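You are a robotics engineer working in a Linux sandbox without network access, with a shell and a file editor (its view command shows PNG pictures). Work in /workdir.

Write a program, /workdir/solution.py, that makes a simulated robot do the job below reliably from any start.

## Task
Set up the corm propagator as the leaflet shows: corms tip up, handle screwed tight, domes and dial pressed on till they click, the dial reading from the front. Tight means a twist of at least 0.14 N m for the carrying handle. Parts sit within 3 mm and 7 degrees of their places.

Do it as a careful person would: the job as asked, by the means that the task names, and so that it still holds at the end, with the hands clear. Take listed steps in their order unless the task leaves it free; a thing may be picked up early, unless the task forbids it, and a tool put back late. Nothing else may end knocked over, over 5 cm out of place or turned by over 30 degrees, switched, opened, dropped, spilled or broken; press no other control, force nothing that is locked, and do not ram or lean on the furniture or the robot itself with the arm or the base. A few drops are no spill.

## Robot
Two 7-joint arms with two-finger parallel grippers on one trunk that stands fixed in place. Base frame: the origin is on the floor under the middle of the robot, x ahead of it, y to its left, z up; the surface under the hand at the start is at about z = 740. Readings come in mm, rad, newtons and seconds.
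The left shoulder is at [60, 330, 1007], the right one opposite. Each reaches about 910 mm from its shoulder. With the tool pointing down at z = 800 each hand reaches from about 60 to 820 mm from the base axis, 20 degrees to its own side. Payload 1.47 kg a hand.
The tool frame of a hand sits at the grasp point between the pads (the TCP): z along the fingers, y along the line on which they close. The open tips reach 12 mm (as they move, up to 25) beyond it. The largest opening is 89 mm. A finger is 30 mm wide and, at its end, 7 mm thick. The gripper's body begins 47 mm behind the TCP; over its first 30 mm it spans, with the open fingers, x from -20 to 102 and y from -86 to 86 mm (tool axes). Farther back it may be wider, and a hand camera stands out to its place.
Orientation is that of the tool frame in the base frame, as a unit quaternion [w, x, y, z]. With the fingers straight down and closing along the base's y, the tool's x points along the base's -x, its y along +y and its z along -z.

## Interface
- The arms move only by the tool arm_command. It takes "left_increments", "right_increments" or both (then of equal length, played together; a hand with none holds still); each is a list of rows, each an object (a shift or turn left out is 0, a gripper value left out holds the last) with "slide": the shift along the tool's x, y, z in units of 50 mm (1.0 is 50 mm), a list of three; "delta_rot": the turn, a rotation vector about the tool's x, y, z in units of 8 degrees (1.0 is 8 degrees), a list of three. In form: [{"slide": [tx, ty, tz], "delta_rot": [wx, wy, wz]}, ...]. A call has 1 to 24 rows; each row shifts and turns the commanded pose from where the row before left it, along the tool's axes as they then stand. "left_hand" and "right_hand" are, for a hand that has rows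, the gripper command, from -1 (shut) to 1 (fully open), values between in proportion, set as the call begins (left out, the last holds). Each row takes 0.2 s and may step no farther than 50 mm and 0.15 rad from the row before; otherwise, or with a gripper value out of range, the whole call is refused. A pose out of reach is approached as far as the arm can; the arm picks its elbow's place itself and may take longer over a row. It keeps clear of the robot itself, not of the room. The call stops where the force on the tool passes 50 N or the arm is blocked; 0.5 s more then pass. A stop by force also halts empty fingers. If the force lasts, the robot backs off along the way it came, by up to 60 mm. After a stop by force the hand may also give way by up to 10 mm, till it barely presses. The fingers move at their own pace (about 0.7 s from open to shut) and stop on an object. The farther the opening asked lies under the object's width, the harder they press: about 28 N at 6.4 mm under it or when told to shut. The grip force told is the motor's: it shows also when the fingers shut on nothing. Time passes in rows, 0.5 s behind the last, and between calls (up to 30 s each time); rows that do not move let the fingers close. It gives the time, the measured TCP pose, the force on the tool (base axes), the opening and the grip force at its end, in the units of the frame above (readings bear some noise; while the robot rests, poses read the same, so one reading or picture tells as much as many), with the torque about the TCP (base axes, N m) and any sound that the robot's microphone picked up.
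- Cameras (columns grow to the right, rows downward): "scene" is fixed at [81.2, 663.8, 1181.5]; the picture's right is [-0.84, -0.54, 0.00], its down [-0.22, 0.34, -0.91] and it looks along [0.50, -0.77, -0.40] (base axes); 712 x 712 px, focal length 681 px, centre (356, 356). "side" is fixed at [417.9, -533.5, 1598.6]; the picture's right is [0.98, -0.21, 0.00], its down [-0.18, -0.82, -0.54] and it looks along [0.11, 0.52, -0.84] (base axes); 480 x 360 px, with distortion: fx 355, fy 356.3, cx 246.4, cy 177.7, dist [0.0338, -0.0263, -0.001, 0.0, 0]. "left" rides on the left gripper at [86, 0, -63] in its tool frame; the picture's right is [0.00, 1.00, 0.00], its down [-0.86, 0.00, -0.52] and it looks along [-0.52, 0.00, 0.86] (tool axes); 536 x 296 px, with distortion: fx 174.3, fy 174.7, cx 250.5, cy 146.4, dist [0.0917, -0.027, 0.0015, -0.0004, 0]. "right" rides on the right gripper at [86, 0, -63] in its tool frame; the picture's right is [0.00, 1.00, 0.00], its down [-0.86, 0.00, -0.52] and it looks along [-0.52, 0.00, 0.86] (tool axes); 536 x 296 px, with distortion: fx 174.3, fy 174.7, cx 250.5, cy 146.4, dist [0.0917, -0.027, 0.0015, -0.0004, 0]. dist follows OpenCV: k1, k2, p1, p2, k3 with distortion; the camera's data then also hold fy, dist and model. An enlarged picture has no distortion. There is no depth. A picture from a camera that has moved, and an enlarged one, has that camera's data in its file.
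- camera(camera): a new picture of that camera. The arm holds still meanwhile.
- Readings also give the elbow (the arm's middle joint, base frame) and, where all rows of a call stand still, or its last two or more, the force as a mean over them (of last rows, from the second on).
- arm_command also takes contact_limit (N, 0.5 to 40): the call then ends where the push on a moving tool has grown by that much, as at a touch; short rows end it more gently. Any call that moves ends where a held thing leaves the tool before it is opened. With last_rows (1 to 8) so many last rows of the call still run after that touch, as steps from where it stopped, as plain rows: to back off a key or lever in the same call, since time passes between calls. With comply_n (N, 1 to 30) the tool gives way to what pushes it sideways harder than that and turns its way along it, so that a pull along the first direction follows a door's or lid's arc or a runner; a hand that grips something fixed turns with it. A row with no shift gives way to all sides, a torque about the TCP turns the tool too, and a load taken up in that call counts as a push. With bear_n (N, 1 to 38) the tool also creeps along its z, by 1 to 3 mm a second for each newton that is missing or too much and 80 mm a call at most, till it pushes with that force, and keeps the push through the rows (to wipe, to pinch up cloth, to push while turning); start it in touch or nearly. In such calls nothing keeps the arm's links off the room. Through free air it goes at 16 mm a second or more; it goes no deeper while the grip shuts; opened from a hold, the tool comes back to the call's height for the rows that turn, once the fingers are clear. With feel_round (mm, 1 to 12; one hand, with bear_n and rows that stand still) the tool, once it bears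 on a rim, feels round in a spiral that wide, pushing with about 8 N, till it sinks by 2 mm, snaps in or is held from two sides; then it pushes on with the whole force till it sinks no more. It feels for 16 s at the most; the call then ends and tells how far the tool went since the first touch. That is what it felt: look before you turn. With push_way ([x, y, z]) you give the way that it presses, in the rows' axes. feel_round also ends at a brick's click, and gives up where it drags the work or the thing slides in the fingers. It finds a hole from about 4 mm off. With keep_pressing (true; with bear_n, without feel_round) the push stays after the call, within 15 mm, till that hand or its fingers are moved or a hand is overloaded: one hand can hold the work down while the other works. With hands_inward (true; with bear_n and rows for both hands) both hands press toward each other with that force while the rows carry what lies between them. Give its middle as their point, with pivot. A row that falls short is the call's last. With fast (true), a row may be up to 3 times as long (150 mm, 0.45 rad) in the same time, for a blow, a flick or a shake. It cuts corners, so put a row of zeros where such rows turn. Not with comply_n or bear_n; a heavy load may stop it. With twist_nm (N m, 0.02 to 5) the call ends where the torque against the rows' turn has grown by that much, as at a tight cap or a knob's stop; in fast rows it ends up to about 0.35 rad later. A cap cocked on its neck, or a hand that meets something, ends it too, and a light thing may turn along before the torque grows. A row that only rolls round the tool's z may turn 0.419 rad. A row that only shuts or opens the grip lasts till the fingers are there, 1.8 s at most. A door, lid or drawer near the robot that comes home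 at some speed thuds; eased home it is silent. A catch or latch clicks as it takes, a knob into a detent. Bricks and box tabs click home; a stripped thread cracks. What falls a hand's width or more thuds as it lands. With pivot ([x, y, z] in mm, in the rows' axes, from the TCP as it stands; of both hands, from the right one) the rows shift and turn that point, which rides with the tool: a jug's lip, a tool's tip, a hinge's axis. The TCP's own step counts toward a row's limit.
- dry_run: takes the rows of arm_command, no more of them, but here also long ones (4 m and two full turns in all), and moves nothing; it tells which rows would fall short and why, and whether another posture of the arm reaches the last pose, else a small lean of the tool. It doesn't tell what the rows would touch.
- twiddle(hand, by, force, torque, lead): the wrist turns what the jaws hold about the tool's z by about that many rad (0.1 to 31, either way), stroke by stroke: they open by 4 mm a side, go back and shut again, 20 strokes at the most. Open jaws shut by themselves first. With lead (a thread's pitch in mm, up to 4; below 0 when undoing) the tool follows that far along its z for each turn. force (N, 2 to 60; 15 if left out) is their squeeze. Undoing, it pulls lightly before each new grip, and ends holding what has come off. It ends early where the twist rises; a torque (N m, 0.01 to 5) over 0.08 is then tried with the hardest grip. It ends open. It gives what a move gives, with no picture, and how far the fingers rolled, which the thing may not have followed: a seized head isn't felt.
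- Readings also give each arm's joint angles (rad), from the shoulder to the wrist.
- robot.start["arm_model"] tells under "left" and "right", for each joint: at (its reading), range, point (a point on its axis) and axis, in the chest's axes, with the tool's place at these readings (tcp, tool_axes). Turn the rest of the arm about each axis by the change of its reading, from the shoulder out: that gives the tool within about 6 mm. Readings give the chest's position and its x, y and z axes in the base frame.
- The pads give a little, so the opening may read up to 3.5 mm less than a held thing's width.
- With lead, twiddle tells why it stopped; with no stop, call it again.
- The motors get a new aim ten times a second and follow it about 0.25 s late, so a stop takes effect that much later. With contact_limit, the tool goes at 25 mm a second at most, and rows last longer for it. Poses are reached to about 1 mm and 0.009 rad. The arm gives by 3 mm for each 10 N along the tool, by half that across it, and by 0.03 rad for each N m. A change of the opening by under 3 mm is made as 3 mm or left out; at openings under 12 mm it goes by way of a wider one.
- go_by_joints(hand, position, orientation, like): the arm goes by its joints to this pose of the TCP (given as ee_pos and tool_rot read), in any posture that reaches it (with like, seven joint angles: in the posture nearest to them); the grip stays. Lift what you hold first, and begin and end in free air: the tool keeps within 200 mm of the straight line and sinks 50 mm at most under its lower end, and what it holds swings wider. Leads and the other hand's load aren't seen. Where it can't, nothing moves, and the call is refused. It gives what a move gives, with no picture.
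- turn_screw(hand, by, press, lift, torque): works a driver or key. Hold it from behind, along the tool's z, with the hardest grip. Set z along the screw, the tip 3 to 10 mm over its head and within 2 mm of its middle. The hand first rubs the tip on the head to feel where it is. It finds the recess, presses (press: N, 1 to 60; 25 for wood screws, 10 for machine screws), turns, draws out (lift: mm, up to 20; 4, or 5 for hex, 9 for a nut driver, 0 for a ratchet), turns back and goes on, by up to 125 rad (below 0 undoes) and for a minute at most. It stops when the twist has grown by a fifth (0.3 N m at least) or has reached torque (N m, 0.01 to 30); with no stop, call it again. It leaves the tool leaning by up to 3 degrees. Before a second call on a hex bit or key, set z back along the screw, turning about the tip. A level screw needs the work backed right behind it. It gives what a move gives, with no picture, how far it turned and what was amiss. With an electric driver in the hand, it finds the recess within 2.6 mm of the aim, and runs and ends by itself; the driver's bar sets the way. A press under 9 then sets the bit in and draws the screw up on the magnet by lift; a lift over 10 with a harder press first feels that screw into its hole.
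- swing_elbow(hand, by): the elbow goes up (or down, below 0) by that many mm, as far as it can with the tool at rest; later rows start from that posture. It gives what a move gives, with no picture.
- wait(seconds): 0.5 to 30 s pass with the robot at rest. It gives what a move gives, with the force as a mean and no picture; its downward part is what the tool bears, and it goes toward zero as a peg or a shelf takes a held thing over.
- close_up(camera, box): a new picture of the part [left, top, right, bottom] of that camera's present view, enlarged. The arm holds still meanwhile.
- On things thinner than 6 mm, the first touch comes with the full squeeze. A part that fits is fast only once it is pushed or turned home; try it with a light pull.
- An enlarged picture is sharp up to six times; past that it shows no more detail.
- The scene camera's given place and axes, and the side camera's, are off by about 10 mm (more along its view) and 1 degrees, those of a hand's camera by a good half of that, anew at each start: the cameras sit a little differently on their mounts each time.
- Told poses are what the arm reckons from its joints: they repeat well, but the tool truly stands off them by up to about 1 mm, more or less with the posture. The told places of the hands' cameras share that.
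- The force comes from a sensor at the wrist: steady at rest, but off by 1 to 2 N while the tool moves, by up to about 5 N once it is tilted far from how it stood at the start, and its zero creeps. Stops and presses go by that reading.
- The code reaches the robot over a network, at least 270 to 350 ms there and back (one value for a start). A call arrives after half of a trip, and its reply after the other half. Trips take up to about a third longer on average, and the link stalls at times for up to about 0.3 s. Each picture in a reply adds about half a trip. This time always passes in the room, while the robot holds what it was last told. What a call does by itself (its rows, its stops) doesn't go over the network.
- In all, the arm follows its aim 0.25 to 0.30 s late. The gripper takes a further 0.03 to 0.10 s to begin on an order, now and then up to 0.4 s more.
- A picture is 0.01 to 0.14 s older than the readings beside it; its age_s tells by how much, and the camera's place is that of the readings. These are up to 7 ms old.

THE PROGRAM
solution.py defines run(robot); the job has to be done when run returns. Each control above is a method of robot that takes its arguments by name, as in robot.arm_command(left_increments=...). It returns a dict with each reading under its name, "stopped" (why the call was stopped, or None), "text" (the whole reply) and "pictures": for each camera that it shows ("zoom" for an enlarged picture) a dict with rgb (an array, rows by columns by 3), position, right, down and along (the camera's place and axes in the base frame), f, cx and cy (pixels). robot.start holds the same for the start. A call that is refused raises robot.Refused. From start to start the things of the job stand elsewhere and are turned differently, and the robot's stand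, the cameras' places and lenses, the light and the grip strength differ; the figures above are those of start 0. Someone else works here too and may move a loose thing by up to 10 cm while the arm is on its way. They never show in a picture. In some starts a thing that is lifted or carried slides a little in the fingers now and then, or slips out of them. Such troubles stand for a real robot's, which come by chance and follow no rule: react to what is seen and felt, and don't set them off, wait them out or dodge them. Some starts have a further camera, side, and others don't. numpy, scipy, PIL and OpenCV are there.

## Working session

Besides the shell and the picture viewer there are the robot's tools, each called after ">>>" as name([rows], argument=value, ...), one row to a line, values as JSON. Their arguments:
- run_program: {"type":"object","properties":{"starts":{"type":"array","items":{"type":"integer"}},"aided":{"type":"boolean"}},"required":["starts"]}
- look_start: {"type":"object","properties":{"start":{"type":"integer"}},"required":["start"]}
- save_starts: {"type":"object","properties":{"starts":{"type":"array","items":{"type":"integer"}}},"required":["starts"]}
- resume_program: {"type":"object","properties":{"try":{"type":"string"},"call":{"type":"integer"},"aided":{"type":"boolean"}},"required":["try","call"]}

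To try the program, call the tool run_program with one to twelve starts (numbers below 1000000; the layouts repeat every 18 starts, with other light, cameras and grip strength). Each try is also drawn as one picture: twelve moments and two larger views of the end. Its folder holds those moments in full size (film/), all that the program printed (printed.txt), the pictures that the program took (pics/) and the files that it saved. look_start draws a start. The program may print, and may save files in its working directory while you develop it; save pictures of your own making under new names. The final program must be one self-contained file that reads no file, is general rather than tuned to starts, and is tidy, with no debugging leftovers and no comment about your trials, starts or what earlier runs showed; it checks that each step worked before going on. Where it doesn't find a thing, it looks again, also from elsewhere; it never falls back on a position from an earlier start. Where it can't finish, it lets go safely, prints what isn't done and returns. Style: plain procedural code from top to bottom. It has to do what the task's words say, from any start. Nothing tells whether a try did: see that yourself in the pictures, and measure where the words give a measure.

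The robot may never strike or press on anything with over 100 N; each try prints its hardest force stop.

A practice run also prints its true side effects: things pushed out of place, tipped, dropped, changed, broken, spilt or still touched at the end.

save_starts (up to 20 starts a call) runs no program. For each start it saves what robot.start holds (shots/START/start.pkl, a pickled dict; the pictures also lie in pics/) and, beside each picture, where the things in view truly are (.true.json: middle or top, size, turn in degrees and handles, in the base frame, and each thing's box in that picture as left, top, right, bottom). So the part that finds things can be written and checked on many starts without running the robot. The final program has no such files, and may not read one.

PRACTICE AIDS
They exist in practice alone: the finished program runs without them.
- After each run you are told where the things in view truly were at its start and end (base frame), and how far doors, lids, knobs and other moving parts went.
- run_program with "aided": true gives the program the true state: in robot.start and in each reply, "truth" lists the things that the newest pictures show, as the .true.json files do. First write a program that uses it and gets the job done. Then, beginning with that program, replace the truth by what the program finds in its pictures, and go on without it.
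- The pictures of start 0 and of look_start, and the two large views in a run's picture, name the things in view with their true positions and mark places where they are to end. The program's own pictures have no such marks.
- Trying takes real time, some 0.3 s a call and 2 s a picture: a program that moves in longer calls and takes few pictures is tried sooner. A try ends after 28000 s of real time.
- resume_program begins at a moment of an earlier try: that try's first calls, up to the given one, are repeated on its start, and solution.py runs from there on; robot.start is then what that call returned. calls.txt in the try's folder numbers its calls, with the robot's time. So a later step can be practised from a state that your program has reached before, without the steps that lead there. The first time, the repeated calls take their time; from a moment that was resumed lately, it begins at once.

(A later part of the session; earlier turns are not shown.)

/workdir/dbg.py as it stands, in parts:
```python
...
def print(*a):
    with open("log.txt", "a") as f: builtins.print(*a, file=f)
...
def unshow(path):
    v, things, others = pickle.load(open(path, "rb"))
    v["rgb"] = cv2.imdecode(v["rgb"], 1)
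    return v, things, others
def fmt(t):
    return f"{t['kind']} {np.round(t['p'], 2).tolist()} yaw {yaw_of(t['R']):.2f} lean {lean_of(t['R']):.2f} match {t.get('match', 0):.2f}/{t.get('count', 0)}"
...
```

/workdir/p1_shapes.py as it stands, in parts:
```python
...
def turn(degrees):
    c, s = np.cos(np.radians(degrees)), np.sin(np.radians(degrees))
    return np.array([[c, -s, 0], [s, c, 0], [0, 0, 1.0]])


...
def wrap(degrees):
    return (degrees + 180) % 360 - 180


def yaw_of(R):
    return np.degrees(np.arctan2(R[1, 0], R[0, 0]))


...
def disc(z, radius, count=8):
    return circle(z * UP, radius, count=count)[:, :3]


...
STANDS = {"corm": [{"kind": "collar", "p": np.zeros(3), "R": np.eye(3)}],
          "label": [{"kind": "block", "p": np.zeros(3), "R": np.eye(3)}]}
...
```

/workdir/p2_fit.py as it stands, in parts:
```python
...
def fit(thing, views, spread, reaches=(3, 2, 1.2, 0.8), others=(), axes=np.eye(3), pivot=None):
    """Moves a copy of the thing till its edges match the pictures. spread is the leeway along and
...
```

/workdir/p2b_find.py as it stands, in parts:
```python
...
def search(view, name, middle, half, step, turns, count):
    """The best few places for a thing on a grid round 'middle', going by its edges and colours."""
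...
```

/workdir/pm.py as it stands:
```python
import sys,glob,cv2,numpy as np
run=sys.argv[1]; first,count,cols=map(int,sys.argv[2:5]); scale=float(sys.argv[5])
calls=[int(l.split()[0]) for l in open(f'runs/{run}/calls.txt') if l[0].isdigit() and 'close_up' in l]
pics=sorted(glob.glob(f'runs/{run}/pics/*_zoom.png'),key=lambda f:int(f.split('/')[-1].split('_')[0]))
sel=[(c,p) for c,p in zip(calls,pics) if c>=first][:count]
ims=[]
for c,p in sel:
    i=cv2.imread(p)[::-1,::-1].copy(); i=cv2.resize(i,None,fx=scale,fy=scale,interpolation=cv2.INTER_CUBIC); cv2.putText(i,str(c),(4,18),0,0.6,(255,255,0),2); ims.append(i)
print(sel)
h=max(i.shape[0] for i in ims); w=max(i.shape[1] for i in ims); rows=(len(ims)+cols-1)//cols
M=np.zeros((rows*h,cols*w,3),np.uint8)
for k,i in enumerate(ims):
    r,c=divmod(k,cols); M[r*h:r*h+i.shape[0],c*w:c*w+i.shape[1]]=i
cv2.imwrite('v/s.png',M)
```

```bash
cd /workdir && n=$(grep -n '===== black label' runs/052_start68/log.txt | head -1 | cut -d: -f1); tail -n +$n runs/052_start68/log.txt | grep -v "swing\|^route" | cut -c1-230 | head -120
```

```text
===== black label [-100.   42.   16.] 1082.4
   travel 1089.3 [457.1, -275.8, 995.3] e [0.5, 0.1, 0.1] yaw -17.6 F [0.0, -0.1, -0.1] T [0.06, -0.02, -0.03] gap 88.7 0.1 j3,7 -0.367 -2.435  []
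plan label 22.0 ('right', array([ 458., -299.,  744.]), array([-88.,  -5., -90.]))
   travel 1094.4 [458.5, -298.8, 980.4] e [0.3, 0.2, 0.1] yaw -88.0 F [0.0, 0.2, 0.2] T [0.0, -0.02, -0.02] gap 16.0 0.0 j3,7 -0.023 -1.614  []
   travel 1096.9 [457.9, -299.3, 843.3] e [-0.3, -0.3, -0.4] yaw -88.0 F [0.0, 0.3, 0.1] T [-0.02, -0.01, -0.02] gap 16.0 0.1 j3,7 -0.026 -1.669  []
hover black label 0.67 label [460.1, -299.38, 744.0] yaw -89.27 lean 0.00 match 1.00/179 moved [ 1.9 -0.8 -0. ] 
   shut 1107.5 [460.4, -299.6, 803.3] e [0.3, 0.2, -0.4] yaw -89.3 F [-0.3, -0.1, 0.1] T [0.05, 0.03, -0.02] gap 2.7 24.8 j3,7 -0.021 -1.677  []
   travel 1112.2 [460.0, -298.9, 865.5] e [-0.1, 0.9, 0.2] yaw -89.3 F [0.2, 0.1, -0.2] T [0.03, 0.02, -0.02] gap 2.7 24.9 j3,7 -0.024 -1.635  []
   travel 1119.9 [595.7, 102.2, 898.5] e [-2.1, 1.1, 1.4] yaw -90.3 F [0.1, 0.1, -0.3] T [0.03, 0.0, -0.02] gap 2.7 24.9 j3,7 0.129 -0.894  []
   travel 1123.4 [595.8, 102.5, 847.4] e [-2.0, 1.4, 1.3] yaw -90.3 F [0.0, 0.2, 0.2] T [0.01, -0.02, -0.01] gap 2.7 24.7 j3,7 0.131 -0.895  []
see base [555.56, 1.38, 739.25] yaw -90.14 lean 0.00 match 0.77/270 moved [ 0.3 -0.2 -0.6]
carried label [596.02, 102.43, 789.93] yaw -89.95 lean 0.50 match 0.91/35 SLID [-0.2  0.2 -1.9] 
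near base [555.7, 1.22, 739.23] yaw -90.14 lean 0.00 match 0.73/106 off [ 0.1 -0.2 -0. ] 
   lower [0.6 0.5 1.7] 1137.1 [598.5, 101.4, 815.2] e [0.0, 0.0, 0.0] yaw -89.9 F [0.1, 0.1, 0.5] T [0.03, 0.0, -0.01] gap 2.7 24.4 j3,7 0.134 -0.904 stopped in row 18 (right hand): the force on the tool changed by as much as was 
   lower [0.7 0.5 1.7] 1139.2 [598.6, 101.4, 815.2] e [0.0, 0.0, 0.0] yaw -89.9 F [-0.2, -0.2, 0.8] T [0.02, 0.01, -0.02] gap 2.7 25.2 j3,7 0.136 -0.904 stopped in row 6 (right hand): the force on the tool changed by as much as wa
DONE black label label [598.66, 101.06, 754.8] yaw -89.69 lean 0.21 match 0.97/97 off [ 0.9 -0.2 -0.4] twist -0.4 True 
CHECKPOINT 15 1144.7
===== white label [100.  42.  16.] 1144.7
   travel 1152.2 [456.9, -275.6, 995.3] e [0.3, 0.3, 0.2] yaw -17.6 F [0.3, 0.2, -0.2] T [0.03, 0.01, -0.03] gap 88.7 0.3 j3,7 -0.358 -2.452  []
plan label 21.3 ('right', array([ 500., -298.,  744.]), array([-90.,   0., -90.]))
   travel 1157.5 [499.6, -297.6, 980.2] e [-0.2, 0.3, 0.0] yaw -90.3 F [0.1, 0.1, 0.2] T [0.03, 0.01, -0.02] gap 16.3 0.1 j3,7 -0.037 -1.496  []
   travel 1160.0 [499.3, -297.8, 842.2] e [-0.5, 0.1, -0.3] yaw -90.3 F [0.4, 0.1, 0.1] T [0.03, 0.04, -0.01] gap 16.3 0.0 j3,7 -0.035 -1.506  []
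hover white label 0.76 label [503.3, -299.3, 744.0] yaw -87.71 lean 0.00 match 0.99/189 moved [ 3.5 -1.4  0. ] 
   shut 1175.3 [503.0, -299.6, 802.7] e [-0.3, -0.3, 0.2] yaw -87.7 F [-0.1, -0.2, 0.1] T [0.06, 0.05, -0.04] gap 2.7 24.6 j3,7 -0.031 -1.557  []
   travel 1179.5 [502.9, -299.5, 845.1] e [-0.4, -0.2, 0.2] yaw -87.7 F [0.2, -0.2, -2.7] T [0.05, 0.08, -0.02] gap 2.7 24.6 j3,7 -0.03 -1.557  []
   travel 1183.7 [597.6, -100.8, 863.3] e [0.3, -1.8, 1.4] yaw -90.1 F [1.3, -2.7, -2.2] T [-0.14, 0.02, -0.25] gap 3.2 24.7 j3,7 0.073 -1.138  []
   travel 1185.8 [597.3, -102.0, 846.4] e [-0.0, -3.0, 1.5] yaw -90.1 F [-0.4, -4.4, -0.9] T [-0.23, 0.08, -0.16] gap 3.2 24.7 j3,7 0.072 -1.136  []
see base [555.22, 0.74, 739.05] yaw -90.88 lean 0.00 match 0.20/399 moved [-0.3 -0.6 -0.2]
   travel 1190.4 [596.1, -99.7, 1000.7] e [-1.2, -0.7, 1.5] yaw -90.1 F [0.1, 0.1, 0.0] T [0.02, -0.01, -0.02] gap 2.7 24.8 j3,7 0.098 -1.152  []
   travel 1194.7 [496.2, -13.7, 1000.6] e [-1.1, -0.8, 1.4] yaw 13.8 F [0.4, 0.2, 0.1] T [0.03, 0.03, -0.02] gap 2.7 25.3 j3,7 0.377 -2.683  []
refind base [555.92, 3.08, 738.81] yaw -89.87 lean 0.00 match 0.39/1489
spot [(0.49, 0.7), (0.41, 0.46), (0.39, 0.38)] base [557.63, 100.52, 739.39] yaw -70.67 lean 0.00 match 0.70/1482
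   travel 1207.3 [622.5, 15.6, 1000.7] e [-1.0, 0.0, 1.5] yaw -90.1 F [0.0, 0.2, 0.2] T [0.01, -0.02, -0.02] gap 2.7 25.0 j3,7 0.066 -1.005  []
   travel 1214.9 [628.6, 20.4, 847.2] e [-1.8, 0.6, 2.1] yaw -90.1 F [0.5, -0.2, 0.0] T [0.08, 0.04, -0.01] gap 2.7 24.3 j3,7 0.075 -0.995  []
see base [558.44, 100.0, 739.74] yaw -71.76 lean 0.00 match 0.69/469 moved [ 0.8 -0.5  0.3]
carried label [628.66, 21.31, 787.89] yaw -89.84 lean 0.70 match 0.94/49  [ 0.4 -0.2  0.6] 
near base [560.05, 100.59, 739.71] yaw -71.76 lean 0.00 match 0.33/81 off [ 1.6  0.6 -0. ] 
   travel 1219.4 [628.9, 20.0, 864.3] e [-1.5, 0.2, 1.9] yaw -90.1 F [0.4, -0.1, 0.0] T [0.06, 0.04, -0.02] gap 2.7 24.4 j3,7 0.077 -0.995  []
   travel 1221.3 [628.7, 18.0, 864.8] e [-1.0, 0.1, 2.4] yaw -72.1 F [0.6, -0.3, 0.1] T [0.08, 0.07, -0.02] gap 2.7 25.1 j3,7 0.136 -1.286  []
   travel 1223.4 [628.4, 17.9, 848.0] e [-1.3, -0.0, 2.3] yaw -72.1 F [0.3, -0.1, -0.1] T [0.05, 0.02, -0.02] gap 2.7 24.7 j3,7 0.136 -1.285  []
   lower [-0.1  0.2 15.4] 1230.7 [629.4, 17.9, 830.1] e [0.0, 0.0, 0.0] yaw -72.2 F [0.3, 0.3, 0.5] T [0.08, 0.02, -0.03] gap 2.7 25.3 j3,7 0.136 -1.283 stopped in row 8 (right hand): the force on the tool changed by as much as wa
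   lower [-0.1  0.2 15.4] 1232.9 [629.8, 18.1, 830.1] e [0.0, 0.0, 0.0] yaw -72.2 F [0.3, 0.0, 1.1] T [0.03, 0.04, -0.01] gap 2.7 24.8 j3,7 0.136 -1.285 stopped in row 7 (right hand): the force on the tool changed by as much as wa
RETRY white label 0 0
see base [558.74, 99.54, 739.96] yaw -71.58 lean 0.00 match 0.76/367 moved [ 0.3 -0.5  0.2]
carried label [629.03, 17.77, 788.03] yaw -72.02 lean 0.58 match 0.93/43  [ 0.1 -0.2 -1.7] 
near base [560.06, 100.13, 739.95] yaw -71.58 lean 0.00 match 0.39/58 off [ 1.3  0.6 -0. ] 
   lower [ 0.3  0.1 15.3] 1248.4 [630.7, 17.6, 830.0] e [0.0, 0.0, 0.0] yaw -71.3 F [0.5, 0.0, 0.4] T [0.04, 0.04, -0.03] gap 2.7 25.4 j3,7 0.141 -1.295 stopped in row 8 (right hand): the force on the tool changed by as much as wa
   lower [ 0.5  0.2 15.2] 1250.4 [630.9, 17.8, 829.9] e [0.0, 0.0, 0.0] yaw -71.3 F [0.2, -0.1, 0.6] T [0.03, 0.05, -0.02] gap 2.7 24.5 j3,7 0.143 -1.295 stopped in row 6 (right hand): the force on the tool changed by as much as w
RETRY white label 0 0
see base [558.41, 99.4, 740.0] yaw -71.34 lean 0.00 match 0.76/360 moved [-0.3 -0.1  0. ]
carried label [629.52, 16.92, 789.05] yaw -71.29 lean 0.62 match 0.92/40 SLID [-0.5 -0.1 -2. ] 
near base [559.55, 99.61, 740.0] yaw -71.34 lean 0.00 match 0.40/61 off [ 1.1  0.2 -0. ] 
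   lower [-0.   0.3 17.2] 1263.9 [630.3, 16.7, 829.9] e [0.0, 0.0, 0.0] yaw -71.8 F [0.4, -0.2, 0.5] T [0.09, 0.01, -0.01] gap 2.7 24.6 j3,7 0.148 -1.29 stopped in row 6 (right hand): the force on the tool changed by as much as wa
   lower [-0.2  0.5 17.2] 1266.1 [630.7, 17.2, 829.9] e [0.0, 0.0, 0.0] yaw -71.8 F [0.3, -0.3, 0.9] T [0.05, 0.05, -0.02] gap 2.7 25.0 j3,7 0.148 -1.292 stopped in row 6 (right hand): the force on the tool changed by as much as w
RETRY white label 1.2 0
see base [558.56, 99.24, 739.99] yaw -71.47 lean 0.00 match 0.69/360 moved [ 0.2 -0.2 -0. ]
carried label [630.14, 17.39, 786.86] yaw -71.77 lean 0.91 match 0.95/42 SLID [-0.1  0.  -2. ] 
near base [559.69, 99.66, 739.99] yaw -71.47 lean 0.00 match 0.40/59 off [1.1 0.4 0. ] 
   lower [-0.4  1.1 16. ] 1281.1 [629.7, 19.1, 828.6] e [0.0, 0.0, 0.0] yaw -71.3 F [1.1, 1.7, 0.5] T [0.13, 0.01, -0.02] gap 2.7 25.1 j3,7 0.154 -1.295 stopped in row 7 (right hand): the force on the tool changed by as much as wa
   lower [-0.3  2.6  1.9] 1285.4 [629.9, 20.6, 814.5] e [0.0, 0.0, 0.0] yaw -71.3 F [1.5, 2.7, -0.3] T [0.2, -0.01, -0.01] gap 2.7 24.7 j3,7 0.155 -1.295 stopped in row 17 (right hand): the force on the tool changed by as much as 
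DONE white label label [630.88, 17.17, 756.11] yaw -70.91 lean 1.76 match 0.49/77 off [ 0.7 -0.6  0.1] twist -0.6 True 
turning room 13.452009546678141
base from [544.3  94.5 -71.5] to [538.7   0.8 -90. ] 18
drag 18 left [-100.  -42.   16.] 0 0
   travel 1300.3 [459.1, -430.6, 1019.8] e [-0.9, -0.6, -0.2] yaw -45.0 F [0.5, 0.1, -0.3] T [0.04, 0.06, -0.03] gap 16.0 0.0 j3,7 -0.192 -2.562  []
   travel 1308.3 [487.2, 180.5, 980.2] e [0.2, -0.2, 0.1] yaw 288.5 F [0.3, 0.8, 0.2] T [-0.14, 0.05, 0.01] gap 27.2 0.1 j3,7 0.108 2.225  []
   travel 1311.0 [486.6, 181.3, 828.7] e [-0.4, 0.6, -0.2] yaw 288.5 F [0.3, 0.6, 0.3] T [-0.1, 0.05, 0.0] gap 27.2 0.1 j3,7 0.012 2.229  []
see base [559.58, 100.33, 739.95] yaw -70.80 lean 0.00 match 0.69/306 moved [ 1.   1.1 -0. ]
   slot shut 1319.3 [486.9, 181.2, 783.6] e [-0.1, 0.3, -0.3] yaw 289.2 F [0.7, 1.0, 0.4] T [-0.03, 0.04, 0.03] gap 10.9 28.6 j3,7 0.01 2.236  []
   dragged 1324.2 [513.6, 98.8, 783.7] e [1.9, -2.0, -0.2] yaw 270.0 F [2.8, -1.7, 0.1] T [-0.29, -0.09, 0.57] gap 12.4 28.5 j3,7 0.086 2.093  []
   travel 1338.7 [495.7, 14.7, 1000.6] e [0.3, -0.3, 0.6] yaw -13.7 F [0.2, 0.5, 0.0] T [-0.09, 0.03, 0.0] gap 88.7 0.0 j3,7 0.22 -2.695  []
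refind base [554.45, 0.87, 739.23] yaw -89.77 lean 0.00 match 0.50/1506
spot [(0.59, 0.76), (0.45, 0.51), (0.43, 0.48)] base [565.48, 3.98, 739.63] yaw -84.66 lean 0.00 match 0.76/1506
===== white label [100.  42.  16.] 1338.7
   travel 1349.0 [556.1, 58.4, 1000.1] e [0.1, -0.8, 0.1] yaw -8.6 F [0.0, 0.3, 0.6] T [-0.07, -0.04, 0.02] gap 88.7 0.1 j3,7 0.08 -2.8  []
   travel 1350.8 [555.8, 59.1, 960.1] e [-0.2, -0.1, 0.1] yaw -8.6 F [-0.1, 0.6, 0.5] T [-0.1, -0.05, 0.03] gap 88.7 0.1 j3,7 0.086 -2.81  []
   travel 1353.5 [540.7, 32.2, 960.2] e [-0.0, -0.2, 0.2] yaw -8.6 F [0.3, 0.7, 0.1] T [-0.12, 0.05, -0.02] gap 88.7 0.1 j3,7 0.091 -2.683  []
   travel 1355.0 [540.8, 31.9, 940.0] e [0.1, -0.5, 0.0] yaw -8.6 F [0.0, 0.7, 0.0] T [-0.13, 0.01, -0.01] gap 88.7 0.1 j3,7 0.093 -2.677  []
   travel 1361.8 [602.2, -39.1, 979.6] e [-0.4, -0.0, -0.4] yaw 81.4 F [0.2, 0.8, 0.3] T [-0.14, 0.03, 0.0] gap 88.7 0.0 j3,7 -0.091 -1.119  []
   travel 1363.6 [601.6, -39.6, 940.0] e [-1.0, -0.5, 0.0] yaw 81.4 F [0.3, 0.6, 0.1] T [-0.11, 0.04, 0.01] gap 88.7 0.1 j3,7 -0.086 -1.11  []
wide [([543.0, -103.0, 766.0], 81, 0.19, 0.73), ([544.0, -100.0, 770.0], 86, 0.15, 0.69), ([552.0, -103.0, 770.0], 94, 0.14, 0.68)]
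   travel 1392.0 [460.2, 429.3, 1020.1] e [0.2, -0.7, 0.0] yaw 45.0 F [-0.2, 0.4, 0.3] T [-0.09, -0.04, -0.01] gap 88.7 0.0 j3,7 -0.182 -2.567  []
   travel 1395.7 [543.6, -104.8, 979.6] e [0.2, -1.4, -1.2] yaw 5.1 F [0.6, 0.2, 0.1] T [0.01, 0.07, -0.01] gap 88.7 0.1 j3,7 0.37 -2.74  []
   travel 1397.2 [544.0, -104.4, 964.9] e [0.6, -1.0, -1.0] yaw 5.1 F [0.5, -0.1, 0.1] T [0.05, 0.05, -0.02] gap 88.7 0.0 j3,7 0.37 -2.74  []
   travel 1400.1 [453.7, -112.2, 965.0] e [-0.0, -0.8, -0.9] yaw 5.1 F [0.4, 0.0, 0.0] T [0.05, 0.04, -0.03] gap 88.7 0.1 j3,7 0.417 -2.731  []
   travel 1401.6 [454.3, -112.1, 945.0] e [0.6, -0.7, -0.9] yaw 5.1 F [0.5, -0.1, -0.1] T [0.05, 0.05, -0.03] gap 88.7 0.1 j3,7 0.419 -2.721  []
   travel 1408.5 [537.3, -33.9, 979.8] e [0.2, -0.2, -0.1] yaw -84.9 F [0.5, -0.1, -0.1] T [0.05, 0.04, -0.04] gap 88.7 0.1 j3,7 0.086 -1.031  []
   travel 1410.2 [537.1, -33.8, 946.1] e [-0.0, -0.1, 0.2] yaw -84.9 F [0.6, 0.1, 0.1] T [0.03, 0.08, -0.03] gap 88.7 0.0 j3,7 0.033 -1.035  []
close label [527.57, -95.97, 779.92] yaw 79.94 lean 113.01 match 0.49/335 score 0.12 
   travel 1421.7 [569.9, -108.8, 979.9] e [-0.6, -0.2, -0.3] yaw 3.4 F [0.4, 0.0, 0.0] T [0.03, 0.05, -0.02] gap 88.7 0.1 j3,7 0.798 -2.587  []
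   travel 1423.3 [569.7, -109.2, 959.9] e [-0.8, -0.6, -0.1] yaw 3.4 F [0.5, 0.0, 0.2] T [0.04, 0.04, -0.02] gap 88.7 0.1 j3,7 0.796 -2.587  []
   travel 1426.3 [480.1, -114.5, 959.0] e [-0.5, -0.5, -1.0] yaw 3.4 F [0.5, 0.2, -0.2] T [0.02, 0.03, -0.04] gap 88.7 0.2 j3,7 0.99 -2.742  []
   travel 1427.8 [480.2, -113.7, 939.6] e [-0.4, 0.3, -0.4] yaw 3.4 F [0.5, -0.2, -0.1] T [0.07, 0.05, -0.03] gap 88.7 0.1 j3,7 0.997 -2.707  []
   travel 1434.8 [566.1, -38.3, 979.8] e [-0.1, 0.4, 0.0] yaw -86.6 F [0.6, 0.0, -0.2] T [0.05, 0.07, -0.03] gap 88.7 0.0 j3,7 -0.073 -1.072  []
   travel 1436.6 [566.4, -39.1, 940.2] e [0.2, -0.4, 0.2] yaw -86.6 F [0.5, 0.0, -0.2] T [0.03, 0.06, -0.03] gap 88.7 0.0 j3,7 -0.068 -1.065  []
close label [545.79, -112.67, 764.48] yaw -91.60 lean 90.21 match 0.60/330 score 0.08 
   travel 1448.9 [459.9, -430.0, 1020.5] e [-0.1, 0.0, 0.0] yaw -45.0 F [0.5, 0.0, 0.1] T [0.03, 0.07, -0.03] gap 88.7 0.0 j3,7 -0.202 -2.56  []
   travel 1452.8 [551.2, 51.9, 980.1] e [-0.8, 0.6, -0.1] yaw -9.5 F [-0.1, 0.7, 0.6] T [-0.12, -0.06, 0.03] gap 88.7 0.1 j3,7 0.853 -2.566  []
   travel 1454.4 [550.8, 51.0, 959.6] e [-1.2, -0.3, -0.4] yaw -9.5 F [-0.2, 0.4, 0.7] T [-0.08, -0.07, 0.01] gap 88.7 0.1 j3,7 0.853 -2.562  []
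   travel 1460.1 [546.7, 18.7, 979.8] e [-0.0, -0.2, -0.1] yaw -9.5 F [0.1, 0.6, 0.2] T [-0.09, 0.02, -0.01] gap 88.7 0.1 j3,7 0.15 -2.683  []
   travel 1461.8 [546.7, 19.1, 939.9] e [-0.0, 0.2, -0.1] yaw -9.5 F [-0.1, 0.7, 0.2] T [-0.13, -0.01, 0.0] gap 88.7 0.1 j3,7 0.152 -2.672  []
   travel 1468.7 [596.2, -44.9, 980.2] e [0.2, 0.6, 0.0] yaw 80.5 F [-0.1, 0.5, 0.0] T [-0.1, -0.02, 0.0] gap 88.7 0.0 j3,7 -0.049 -1.11  []
   travel 1470.4 [596.3, -45.2, 940.0] e [0.3, 0.3, 0.0] yaw 80.5 F [0.2, 0.4, 0.0] T [-0.08, 0.02, 0.01] gap 88.7 0.1 j3,7 -0.045 -1.101  []
wide [([545.0, -104.0, 764.0], 84, 0.2, 0.71), ([540.0, -95.0, 769.0], 59, 0.14, 0.75), ([520.0, -106.0, 764.0], 77, 0.16, 0.7)]
   travel 1499.4 [461.2, 430.5, 1020.2] e [1.2, 0.5, 0.1] yaw 45.0 F [-0.1, 0.4, 0.1] T [-0.08, -0.02, 0.01] gap 88.7 0.0 j3,7 -0.178 -2.574  []
   travel 1504.7 [546.0, -103.3, 979.9] e [0.8, 0.7, 0.3] yaw 5.0 F [0.6, -0.1, 0.0] T [0.05, 0.09, -0.03] gap 88.7 0.0 j3,7 0.358 -2.745  []
   travel 1506.4 [545.2, -103.3, 964.2] e [-0.0, 0.7, 0.3] yaw 5.0 F [0.4, 0.0, 0.1] T [0.03, 0.04, -0.02] gap 88.7 0.0 j3,7 0.36 -2.747  []
   travel 1509.3 [456.2, -111.3, 964.3] e [0.6, 0.5, 0.4] yaw 5.0 F [0.6, 0.0, -0.3] T [0.04, 0.06, -0.03] gap 88.7 0.1 j3,7 0.405 -2.733  []
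   travel 1510.9 [455.4, -110.3, 944.5] e [-0.2, 1.5, 0.6] yaw 5.0 F [0.5, -0.2, 0.0] T [0.07, 0.05, -0.03] gap 88.7 0.1 j3,7 0.408 -2.723  []
   travel 1517.7 [539.2, -34.3, 980.1] e [0.1, -0.1, 0.0] yaw -85.0 F [0.5, 0.1, -0.2] T [0.02, 0.05, -0.03] gap 88.7 0.1 j3,7 -0.096 -1.077  []
   travel 1519.4 [539.4, -34.2, 944.3] e [0.3, 0.0, 0.4] yaw -85.0 F [0.5, -0.2, 0.0] T [0.08, 0.06, -0.04] gap 88.7 0.0 j3,7 -0.091 -1.07  []
close label [529.98, -97.59, 776.06] yaw 90.00 lean 111.23 match 0.55/354 score 0.16 
   travel 1530.9 [520.4, -105.2, 980.0] e [-0.0, 0.5, 0.5] yaw 6.0 F [0.7, -0.1, 0.1] T [0.05, 0.09, -0.03] gap 88.7 0.0 j3,7 0.375 -2.756  []
   travel 1532.5 [520.2, -105.2, 964.7] e [-0.2, 0.5, 0.4] yaw 6.0 F [0.5, 0.0, -0.2] T [0.04, 0.07, -0.01] gap 88.7 0.1 j3,7 0.374 -2.758  []
   travel 1535.4 [430.9, -114.4, 965.2] e [-0.0, 0.7, 0.9] yaw 6.0 F [0.9, 0.0, 0.0] T [0.05, 0.11, -0.03] gap 88.7 0.0 j3,7 0.414 -2.751  []
   travel 1537.0 [430.4, -113.4, 945.0] e [-0.5, 1.7, 0.7] yaw 6.0 F [0.4, 0.0, 0.0] T [0.04, 0.03, -0.02] gap 88.7 0.1 j3,7 0.419 -2.738  []
   travel 1543.8 [512.4, -36.5, 980.3] e [-0.7, -0.4, -0.6] yaw -84.0 F [0.4, -0.2, 0.0] T [0.08, 0.04, -0.03] gap 88.7 0.0 j3,7 0.042 -1.037  []
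   travel 1545.6 [511.8, -36.5, 943.3] e [-1.3, -0.4, -1.0] yaw -84.0 F [0.7, -0.1, -0.1] T [0.06, 0.08, -0.03] gap 88.7 0.1 j3,7 0.044 -1.028  []
close label [562.77, -107.28, 770.08] yaw -96.35 lean 85.40 match 0.50/356 score 0.10 
   travel 1557.6 [461.1, -429.6, 1020.7] e [1.1, 0.4, 0.7] yaw -45.0 F [0.4, -0.3, 0.0] T [0.09, 0.05, -0.03] gap 88.7 0.1 j3,7 -0.175 -2.564  []
```

View /workdir/runs/052_start68/film.png

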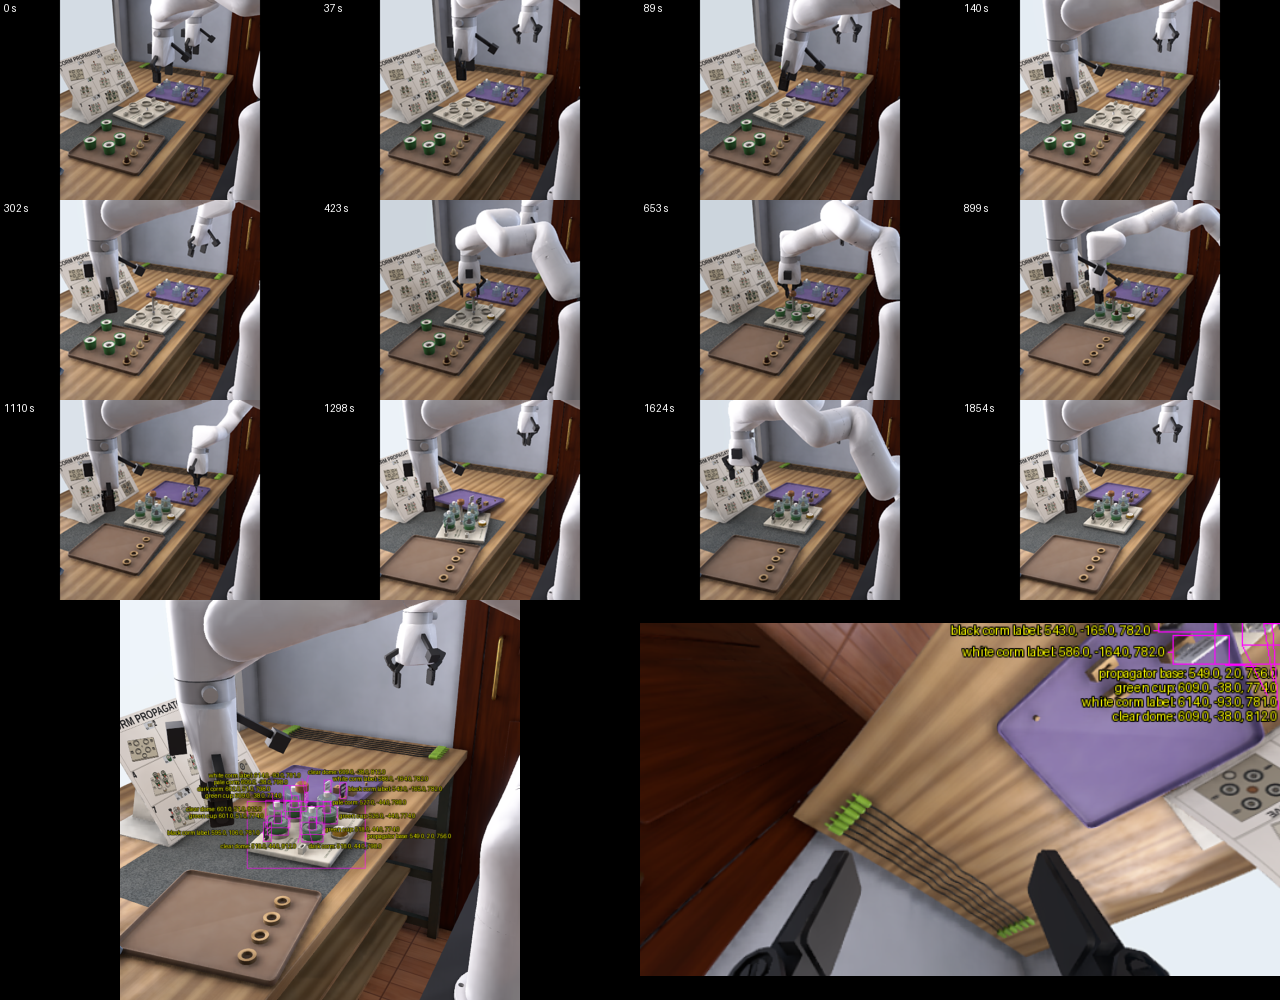

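```bash
cd /workdir && awk '$2>1155 && $2<1200' runs/052_start68/calls.txt | tr '\n' ';'; python3 pm.py 052_start68 $(awk '$2>1159 && /close_up/ {print $1; exit}' runs/052_start68/calls.txt) 4 2 1.2 | cut -c1-200; grep -n -A3 "shut 1175" runs/052_start68/log.txt | cut -c1-200; awk '$1>1170 && $1<1187' runs/052_start68/trace.txt | cut -c1-400
```

```text
502 1156.0 s go_by_joints;503 1157.5 s arm_command;504 1160.0 s arm_command;505 1160.5 s close_up;506 1164.5 s arm_command;507 1166.0 s arm_command;508 1167.5 s arm_command;509 1169.0 s arm_command;510 1170.6 s arm_command;511 1173.5 s arm_command;512 1175.3 s arm_command;513 1177.5 s arm_command;514 1179.5 s arm_command;515 1183.7 s arm_command;516 1185.8 s arm_command;517 1186.2 s close_up;518 1190.4 s arm_command;519 1194.7 s arm_command;520 1195.1 s close_up;[(505, 'runs/052_start68/pics/557_zoom.png'), (517, 'runs/052_start68/pics/570_zoom.png'), (520, 'runs/052_start68/pics/573_zoom.png'), (523, 'runs/052_start68/pics/576_zoom.png')]
358:   shut 1175.3 [503.0, -299.6, 802.7] e [-0.3, -0.3, 0.2] yaw -87.7 F [-0.1, -0.2, 0.1] T [0.06, 0.05, -0.04] gap 2.7 24.6 j3,7 -0.031 -1.557  []
359-route [[503, -299, 845], [550, -265, 845], [574, -220, 845], [596, -173, 845], [598, -118, 862]]
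360-   travel 1179.5 [502.9, -299.5, 845.1] e [-0.4, -0.2, 0.2] yaw -87.7 F [0.2, -0.2, -2.7] T [0.05, 0.08, -0.02] gap 2.7 24.6 j3,7 -0.03 -1.557  []
361-   travel 1183.7 [597.6, -100.8, 863.3] e [0.3, -1.8, 1.4] yaw -90.1 F [1.3, -2.7, -2.2] T [-0.14, 0.02, -0.25] gap 3.2 24.7 j3,7 0.073 -1.138  []
1170.6 ('left', [460.8, 429.6, 1020.8], [46.1, 339.2, 1303.9], [-0.047, -0.218, -0.176, 2.114, -0.045, 1.248, -2.56]) ('right', [503.4, -299.3, 834.9], [146.1, -322.9, 1292.0], [0.101, 0.117, -0.033, 2.318, 0.012, 0.702, -1.553]) []
1173.5 ('left', [460.8, 429.6, 1020.8], [46.1, 339.2, 1303.9], [-0.047, -0.22, -0.176, 2.114, -0.045, 1.248, -2.56]) ('right', [503.1, -299.6, 802.6], [166.8, -320.9, 1285.1], [0.098, 0.19, -0.031, 2.339, 0.017, 0.609, -1.559]) []
1175.3 ('left', [460.8, 429.6, 1020.8], [46.1, 339.2, 1303.9], [-0.047, -0.22, -0.176, 2.114, -0.045, 1.248, -2.56]) ('right', [503.0, -299.6, 802.7], [165.9, -321.0, 1285.1], [0.098, 0.19, -0.031, 2.339, 0.017, 0.609, -1.557]) []
1177.5 ('left', [460.9, 429.6, 1020.7], [46.1, 339.2, 1303.9], [-0.047, -0.22, -0.176, 2.114, -0.045, 1.248, -2.56]) ('right', [502.4, -300.0, 832.6], [148.0, -323.0, 1290.9], [0.098, 0.122, -0.03, 2.32, 0.01, 0.7, -1.557]) []
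1179.5 ('left', [460.9, 429.6, 1020.7], [46.1, 339.2, 1303.9], [-0.047, -0.218, -0.176, 2.114, -0.045, 1.248, -2.56]) ('right', [502.9, -299.5, 845.1], [140.1, -323.9, 1293.9], [0.096, 0.098, -0.03, 2.309, 0.01, 0.737, -1.557]) []
1183.7 ('left', [460.9, 429.6, 1020.8], [46.1, 339.2, 1303.9], [-0.047, -0.218, -0.176, 2.114, -0.045, 1.248, -2.56]) ('right', [597.6, -100.8, 863.3], [230.1, -266.1, 1242.9], [0.34, 0.48, 0.073, 1.703, -0.04, 0.953, -1.138]) []
1185.8 ('left', [460.8, 429.5, 1020.8], [46.1, 339.2, 1303.9], [-0.047, -0.22, -0.176, 2.114, -0.045, 1.248, -2.56]) ('right', [597.3, -102.0, 846.4], [234.9, -264.0, 1238.1], [0.34, 0.504, 0.072, 1.716, -0.045, 0.922, -1.136]) []
```

View /workdir/v/s.png

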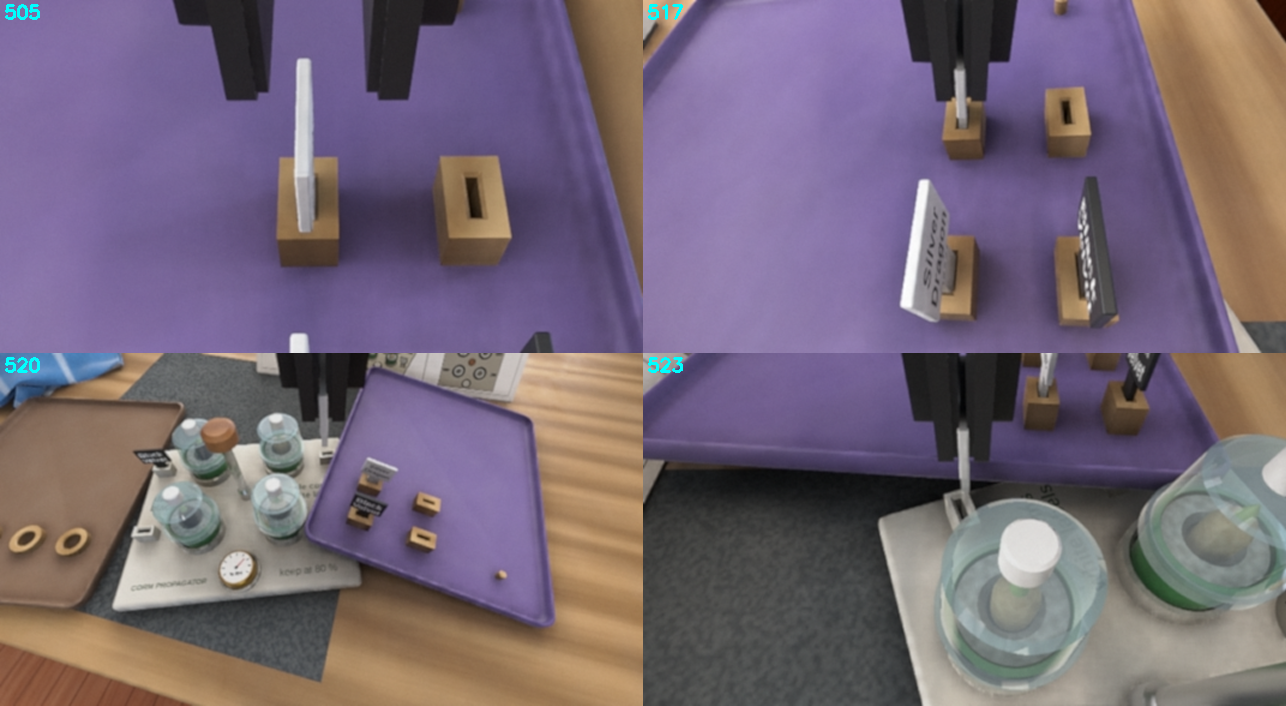

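```bash
cd /workdir && python3 - <<'E'
import glob,re,collections,numpy as np
W=collections.defaultdict(list); D=collections.defaultdict(list); Y=[]
for f in sorted(glob.glob('runs/0[3-5]*/log.txt')):
    L=open(f).read().split('\n'); name=None; idle=None
    for i,l in enumerate(L):
        if l.startswith('====='): name=l[6:l.index('[')].strip()
        m=re.search(r' F \[([^\]]*)\]',l)
        if l.startswith('hover'):
            for k in range(i-1,-1,-1):
                mm=re.search(r' F \[([^\]]*)\]',L[k])
                if mm: idle=float(mm.group(1).split(',')[2]); break
            if 'label' in l: Y.append((f.split('/')[1],l.split()[1],float(re.search(r'yaw (\S+)',l).group(1))))
        if l.startswith('   shut') and idle is not None:
            for k in range(i+1,min(i+4,len(L))):
                if L[k].startswith('   travel'):
                    W[name].append((float(re.search(r' F \[([^\]]*)\]',L[k]).group(1).split(',')[2])-idle,f.split('/')[1])); break
            idle=None
        if l.startswith('DONE'):
            D[name].append((float(re.search(r'match ([\d.]+)',l).group(1)),f.split('/')[1]))
for k,v in W.items():
    a=np.array([x[0] for x in v]); print(k,len(a),'mean %.2f sd %.2f'%(a.mean(),a.std()),[(round(x,1),r) for x,r in sorted(v)[:3]],round(a.max(),1))
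for k,v in D.items():
    print(k,len(v),'median',np.median([x[0] for x in v]),sorted(v)[:8])
a=np.array([y[2] for y in Y]); print('label yaw',len(a),np.percentile(a,[0,1,5,25,50,75,95,99,100]).round(1))
E
```

```text
None 35 mean -0.16 sd 0.23 [(-0.9, '031_start26'), (-0.6, '031_start26'), (-0.5, '033_start38')] 0.2
pale corm 48 mean -0.17 sd 0.25 [(-0.7, '047_start54'), (-0.7, '047_start56'), (-0.7, '047_start57')] 0.3
dark corm 46 mean -0.13 sd 0.23 [(-0.7, '047_start52'), (-0.6, '050_start61'), (-0.5, '047_start54')] 0.5
dome 94 mean -0.21 sd 0.20 [(-0.7, '050_start63'), (-0.7, '047_start56'), (-0.6, '047_start54')] 0.3
handle 23 mean -0.66 sd 0.22 [(-1.2, '050_start65'), (-1.0, '046_start48'), (-0.9, '047_start55')] -0.3
dial 23 mean -0.33 sd 0.18 [(-0.7, '050_start67'), (-0.6, '047_start54'), (-0.6, '050_start64')] -0.1
cup 92 mean -0.33 sd 0.25 [(-1.3, '047_start56'), (-1.0, '050_start64'), (-0.9, '050_start67')] 0.8
black label 42 mean -0.20 sd 0.20 [(-0.6, '047_start55'), (-0.6, '046_start46'), (-0.5, '047_start54')] 0.1
white label 40 mean -0.17 sd 0.49 [(-2.8, '052_start68'), (-0.7, '047_start56'), (-0.6, '050_start60')] 0.7
pale corm 55 median 1.0 [(0.42, '036_start38'), (0.9, '046_start46'), (0.92, '046_start47'), (0.94, '036_start38'), (0.95, '047_start55'), (0.96, '047_start56'), (0.97, '046_start46'), (0.97, '046_start46')]
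dark corm 58 median 1.0 [(0.83, '046_start46'), (0.9, '047_start58'), (0.92, '046_start46'), (0.92, '047_start54'), (0.93, '046_start46'), (0.95, '046_start46'), (0.95, '047_start56'), (0.95, '047_start58')]
dome 121 median 0.84 [(0.0, '036_start38'), (0.0, '036_start38'), (0.0, '036_start38'), (0.0, '036_start38'), (0.53, '050_start64'), (0.62, '050_start64'), (0.65, '049_start52'), (0.66, '047_start58')]
black label 44 median 0.97 [(0.63, '050_start62'), (0.64, '047_start55'), (0.66, '046_start47'), (0.68, '050_start67'), (0.7, '046_start46'), (0.71, '046_start49'), (0.72, '046_start48'), (0.74, '050_start63')]
white label 43 median 0.8 [(0.49, '052_start68'), (0.59, '050_start60'), (0.62, '050_start65'), (0.62, '050_start65'), (0.63, '046_start51'), (0.64, '047_start58'), (0.65, '046_start47'), (0.65, '046_start48')]
dial 27 median 0.99 [(0.89, '050_start66'), (0.9, '047_start54'), (0.92, '047_start57'), (0.93, '044_start43'), (0.93, '047_start53'), (0.94, '045_start40'), (0.96, '047_start58'), (0.97, '047_start52')]
cup 100 median 0.99 [(0.94, '046_start47'), (0.95, '050_start61'), (0.96, '046_start47'), (0.96, '047_start55'), (0.96, '050_start62'), (0.96, '050_start65'), (0.97, '046_start47'), (0.97, '046_start49')]
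label yaw 97 [-90.8 -90.7 -90.5 -90.1 -89.8 -89.5  90.   90.3  90.4]
```

```bash
cd /workdir && cat dev.py | head -30; ls runs/052_start68 | grep -E "hover|done" | tail -8 | tr '\n' ' '; cat sv.py
```

```text
import sys; sys.path.insert(0,"/workdir")
import glob,sys,pickle
exec(open('/workdir/p1_shapes.py').read()+open('/workdir/p2_fit.py').read()+open('/workdir/p2b_find.py').read()+open('/workdir/p2c_stray.py').read()+open('/workdir/dbg.py').read())
from mont import mont
def views(run,tag): return [unshow(f)[0] for f in sorted(glob.glob(f'/workdir/runs/{run:03d}_*/d*_{tag}.pkl'))]
def T(kind,x,y,z=744,yaw=0): return {"kind":kind,"p":np.array([x,y,z],float),"R":turn(yaw)}
def tile(ims,cols,out='/workdir/v/s.png',scale=None):
    h,w=ims[0].shape[:2]; scale=scale or min(1,1600/cols/w)
    ims=[cv2.resize(i,(int(w*scale),int(h*scale)),interpolation=cv2.INTER_AREA) for i in ims]
    while len(ims)%cols: ims.append(ims[0]*0)
    cv2.imwrite(out,np.vstack([np.hstack(ims[i:i+cols]) for i in range(0,len(ims),cols)]))
def rims(t,vs,circles,reach=1.0,others=(),self_hide=True):
    """fit (z,r) of circles + xy + per-view shift"""
    from scipy.optimize import least_squares
    C=np.array([c[:2] for c in circles],float); xy=t["p"][:2].copy(); sh=np.zeros((len(vs),3))
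    for rch in (reach,reach,0.7,0.5):
        obs=[]
        for vi,v in enumerate(vs):
            for ci,c in enumerate(circles):
                o=np.r_[xy,t["p"][2]]+sh[vi]
                E=circle(o+C[ci,0]*UP,C[ci,1],c[2],90)
                a=np.arange(90)*2*np.pi/90
                toward=unit((v["p"]-o)[:2])@np.array([np.cos(a),np.sin(a)])
                k=in_picture(v,project(v,E[:,:3]))&~hidden(v,E[:,:3],v["hands"]+list(others),0.5)
                if c[3]=='near': k&=toward>0.15
                if c[3]=='far': k&=toward<-0.15
                if not k.any(): continue
                f,n,w,s=find_edges(v,E[k],rch); obs.append((vi,ci,a[k],f,n,w,s))
        def res(x):
            c=x[:C.size].reshape(-1,2); q=x[C.size:C.size+2]; s3=x[C.size+2:].reshape(-1,3); out=[s3.ravel()/0.3*0.6]
d090_hover.jpg d090_hover.pkl d093_done.jpg d093_done.pkl d095_hover.jpg d095_hover.pkl d107_done.jpg d107_done.pkl # sv.py RUNDIR TAG first count cols scale : tile of debug pictures
import sys,glob,cv2,numpy as np
from dev import tile
r,tag,a,n,c=sys.argv[1],sys.argv[2],int(sys.argv[3]),int(sys.argv[4]),int(sys.argv[5])
fs=sorted(glob.glob(f'runs/{r}*/d*_{tag}.jpg')); fs=fs[a:][:n]; print([f[-14:] for f in fs])
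tile([cv2.imread(f) for f in fs],c,'v/s.png',float(sys.argv[6]) if len(sys.argv)>6 else .6)
```

```bash
cd /workdir && cat > t13.py <<'E'
from dev import *
v,things,others=unshow('runs/052_start68/d095_hover.pkl')
seen=things[0]; print(fmt(seen))
part=dict(seen,p=seen["p"]-np.array([3.5,-1.4,0]),R=turn(-90.3),parts=[])
for shift in np.r_[disc(0,4,4),[(0,0,0)]]:
    for a in (0,-18,18):
        f=fit(dict(part,p=part["p"]+shift,R=part["R"]@turn(a),parts=STANDS["label"]),[v],(3,3,0.1,0,0,8),(4,2.5,1.5,0.8),others)
        g=fit(f,[v],(3,3,0.1,0,0,8),(1.5,0.8,0.6),others)
        print(shift.round(),a,fmt(f),'| refit',fmt(g))
print("all label hovers, refit change:")
import re
for f in sorted(glob.glob('runs/0[45]*/d*_hover.pkl')):
    v,things,others=unshow(f)
    if things[0]["kind"]!="label" or things[0]["match"]<0.75: continue
    s=things[0]; g=fit(s,[v],(3,3,0.1,0,0,8),(1.5,0.8,0.6),others)
    a,b=[wrap(2*(yaw_of(x["R"])+90))/2 for x in (s,g)]
    if max(abs(a),abs(b))>0.7: print(f[5:],round(a,2),round(b,2),(g["p"]-s["p"]).round(2),round(s["match"],2),round(g["match"],2))
E
python3 t13.py
```

```text
label [503.3, -299.3, 744.0] yaw -87.71 lean 0.00 match 0.99/189
[4. 0. 0.] 0 label [503.23, -299.26, 744.01] yaw -89.54 lean 0.00 match 0.98/187 | refit label [503.24, -299.24, 744.01] yaw -89.59 lean 0.00 match 0.99/187
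[4. 0. 0.] -18 label [503.87, -299.17, 744.01] yaw -98.26 lean 0.00 match 0.52/170 | refit label [504.07, -299.3, 744.0] yaw -97.53 lean 0.00 match 0.58/170
[4. 0. 0.] 18 label [503.31, -299.3, 744.01] yaw -87.90 lean 0.00 match 0.99/189 | refit label [503.23, -299.25, 744.01] yaw -89.50 lean 0.00 match 1.00/187
[0. 4. 0.] 0 label [498.75, -291.86, 744.0] yaw -85.51 lean 0.00 match 0.46/187 | refit label [498.5, -291.9, 744.0] yaw -85.20 lean 0.00 match 0.49/187
[0. 4. 0.] -18 label [501.88, -292.39, 744.0] yaw -103.16 lean 0.00 match 0.33/159 | refit label [502.21, -292.31, 744.0] yaw -101.58 lean 0.00 match 0.39/159
[0. 4. 0.] 18 label [499.03, -292.46, 744.0] yaw -72.62 lean 0.00 match 0.35/159 | refit label [499.01, -292.2, 744.0] yaw -72.71 lean 0.00 match 0.41/159
[-4.  0.  0.] 0 label [494.19, -299.18, 744.0] yaw -90.12 lean 0.00 match 0.38/189 | refit label [494.17, -299.2, 744.0] yaw -89.83 lean 0.00 match 0.38/187
[-4.  0.  0.] -18 label [495.28, -298.85, 744.01] yaw -110.66 lean 0.00 match 0.33/149 | refit label [494.92, -298.57, 744.01] yaw -112.39 lean 0.00 match 0.36/144
[-4.  0.  0.] 18 label [497.78, -299.28, 744.0] yaw -77.96 lean 0.00 match 0.36/173 | refit label [497.76, -299.39, 744.0] yaw -78.00 lean 0.00 match 0.39/173
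[-0. -4.  0.] 0 label [499.32, -299.24, 744.0] yaw -90.12 lean 0.00 match 0.39/189 | refit label [499.33, -299.21, 744.0] yaw -90.28 lean 0.00 match 0.41/189
[-0. -4.  0.] -18 label [503.0, -299.49, 744.01] yaw -92.21 lean 0.00 match 0.88/182 | refit label [503.24, -299.24, 744.01] yaw -89.71 lean 0.00 match 0.99/187
[-0. -4.  0.] 18 label [499.48, -299.64, 744.0] yaw -72.41 lean 0.00 match 0.45/166 | refit label [499.34, -299.5, 744.0] yaw -72.22 lean 0.00 match 0.47/164
[0. 0. 0.] 0 label [499.33, -299.22, 744.0] yaw -90.25 lean 0.00 match 0.39/189 | refit label [499.32, -299.22, 744.0] yaw -90.21 lean 0.00 match 0.41/189
[0. 0. 0.] -18 label [503.14, -299.23, 744.01] yaw -90.17 lean 0.00 match 0.97/185 | refit label [503.23, -299.24, 744.01] yaw -89.67 lean 0.00 match 0.99/187
[0. 0. 0.] 18 label [499.45, -299.38, 744.01] yaw -71.96 lean 0.00 match 0.42/164 | refit label [499.36, -299.36, 744.01] yaw -72.10 lean 0.00 match 0.47/164
all label hovers, refit change:
046_start48/d090_hover.pkl -0.81 -0.7 [-0.01  0.01 -0.  ] 0.98 1.0
046_start48/d100_hover.pkl 0.71 0.77 [0.   0.03 0.  ] 1.0 1.0
050_start63/d100_hover.pkl -0.71 -0.75 [-0.02  0.01 -0.  ] 1.0 1.0
052_start68/d090_hover.pkl 0.73 0.7 [ 0.   -0.05 -0.  ] 1.0 1.0
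052_start68/d095_hover.pkl 2.29 0.47 [-0.06  0.05  0.  ] 0.99 0.99
```

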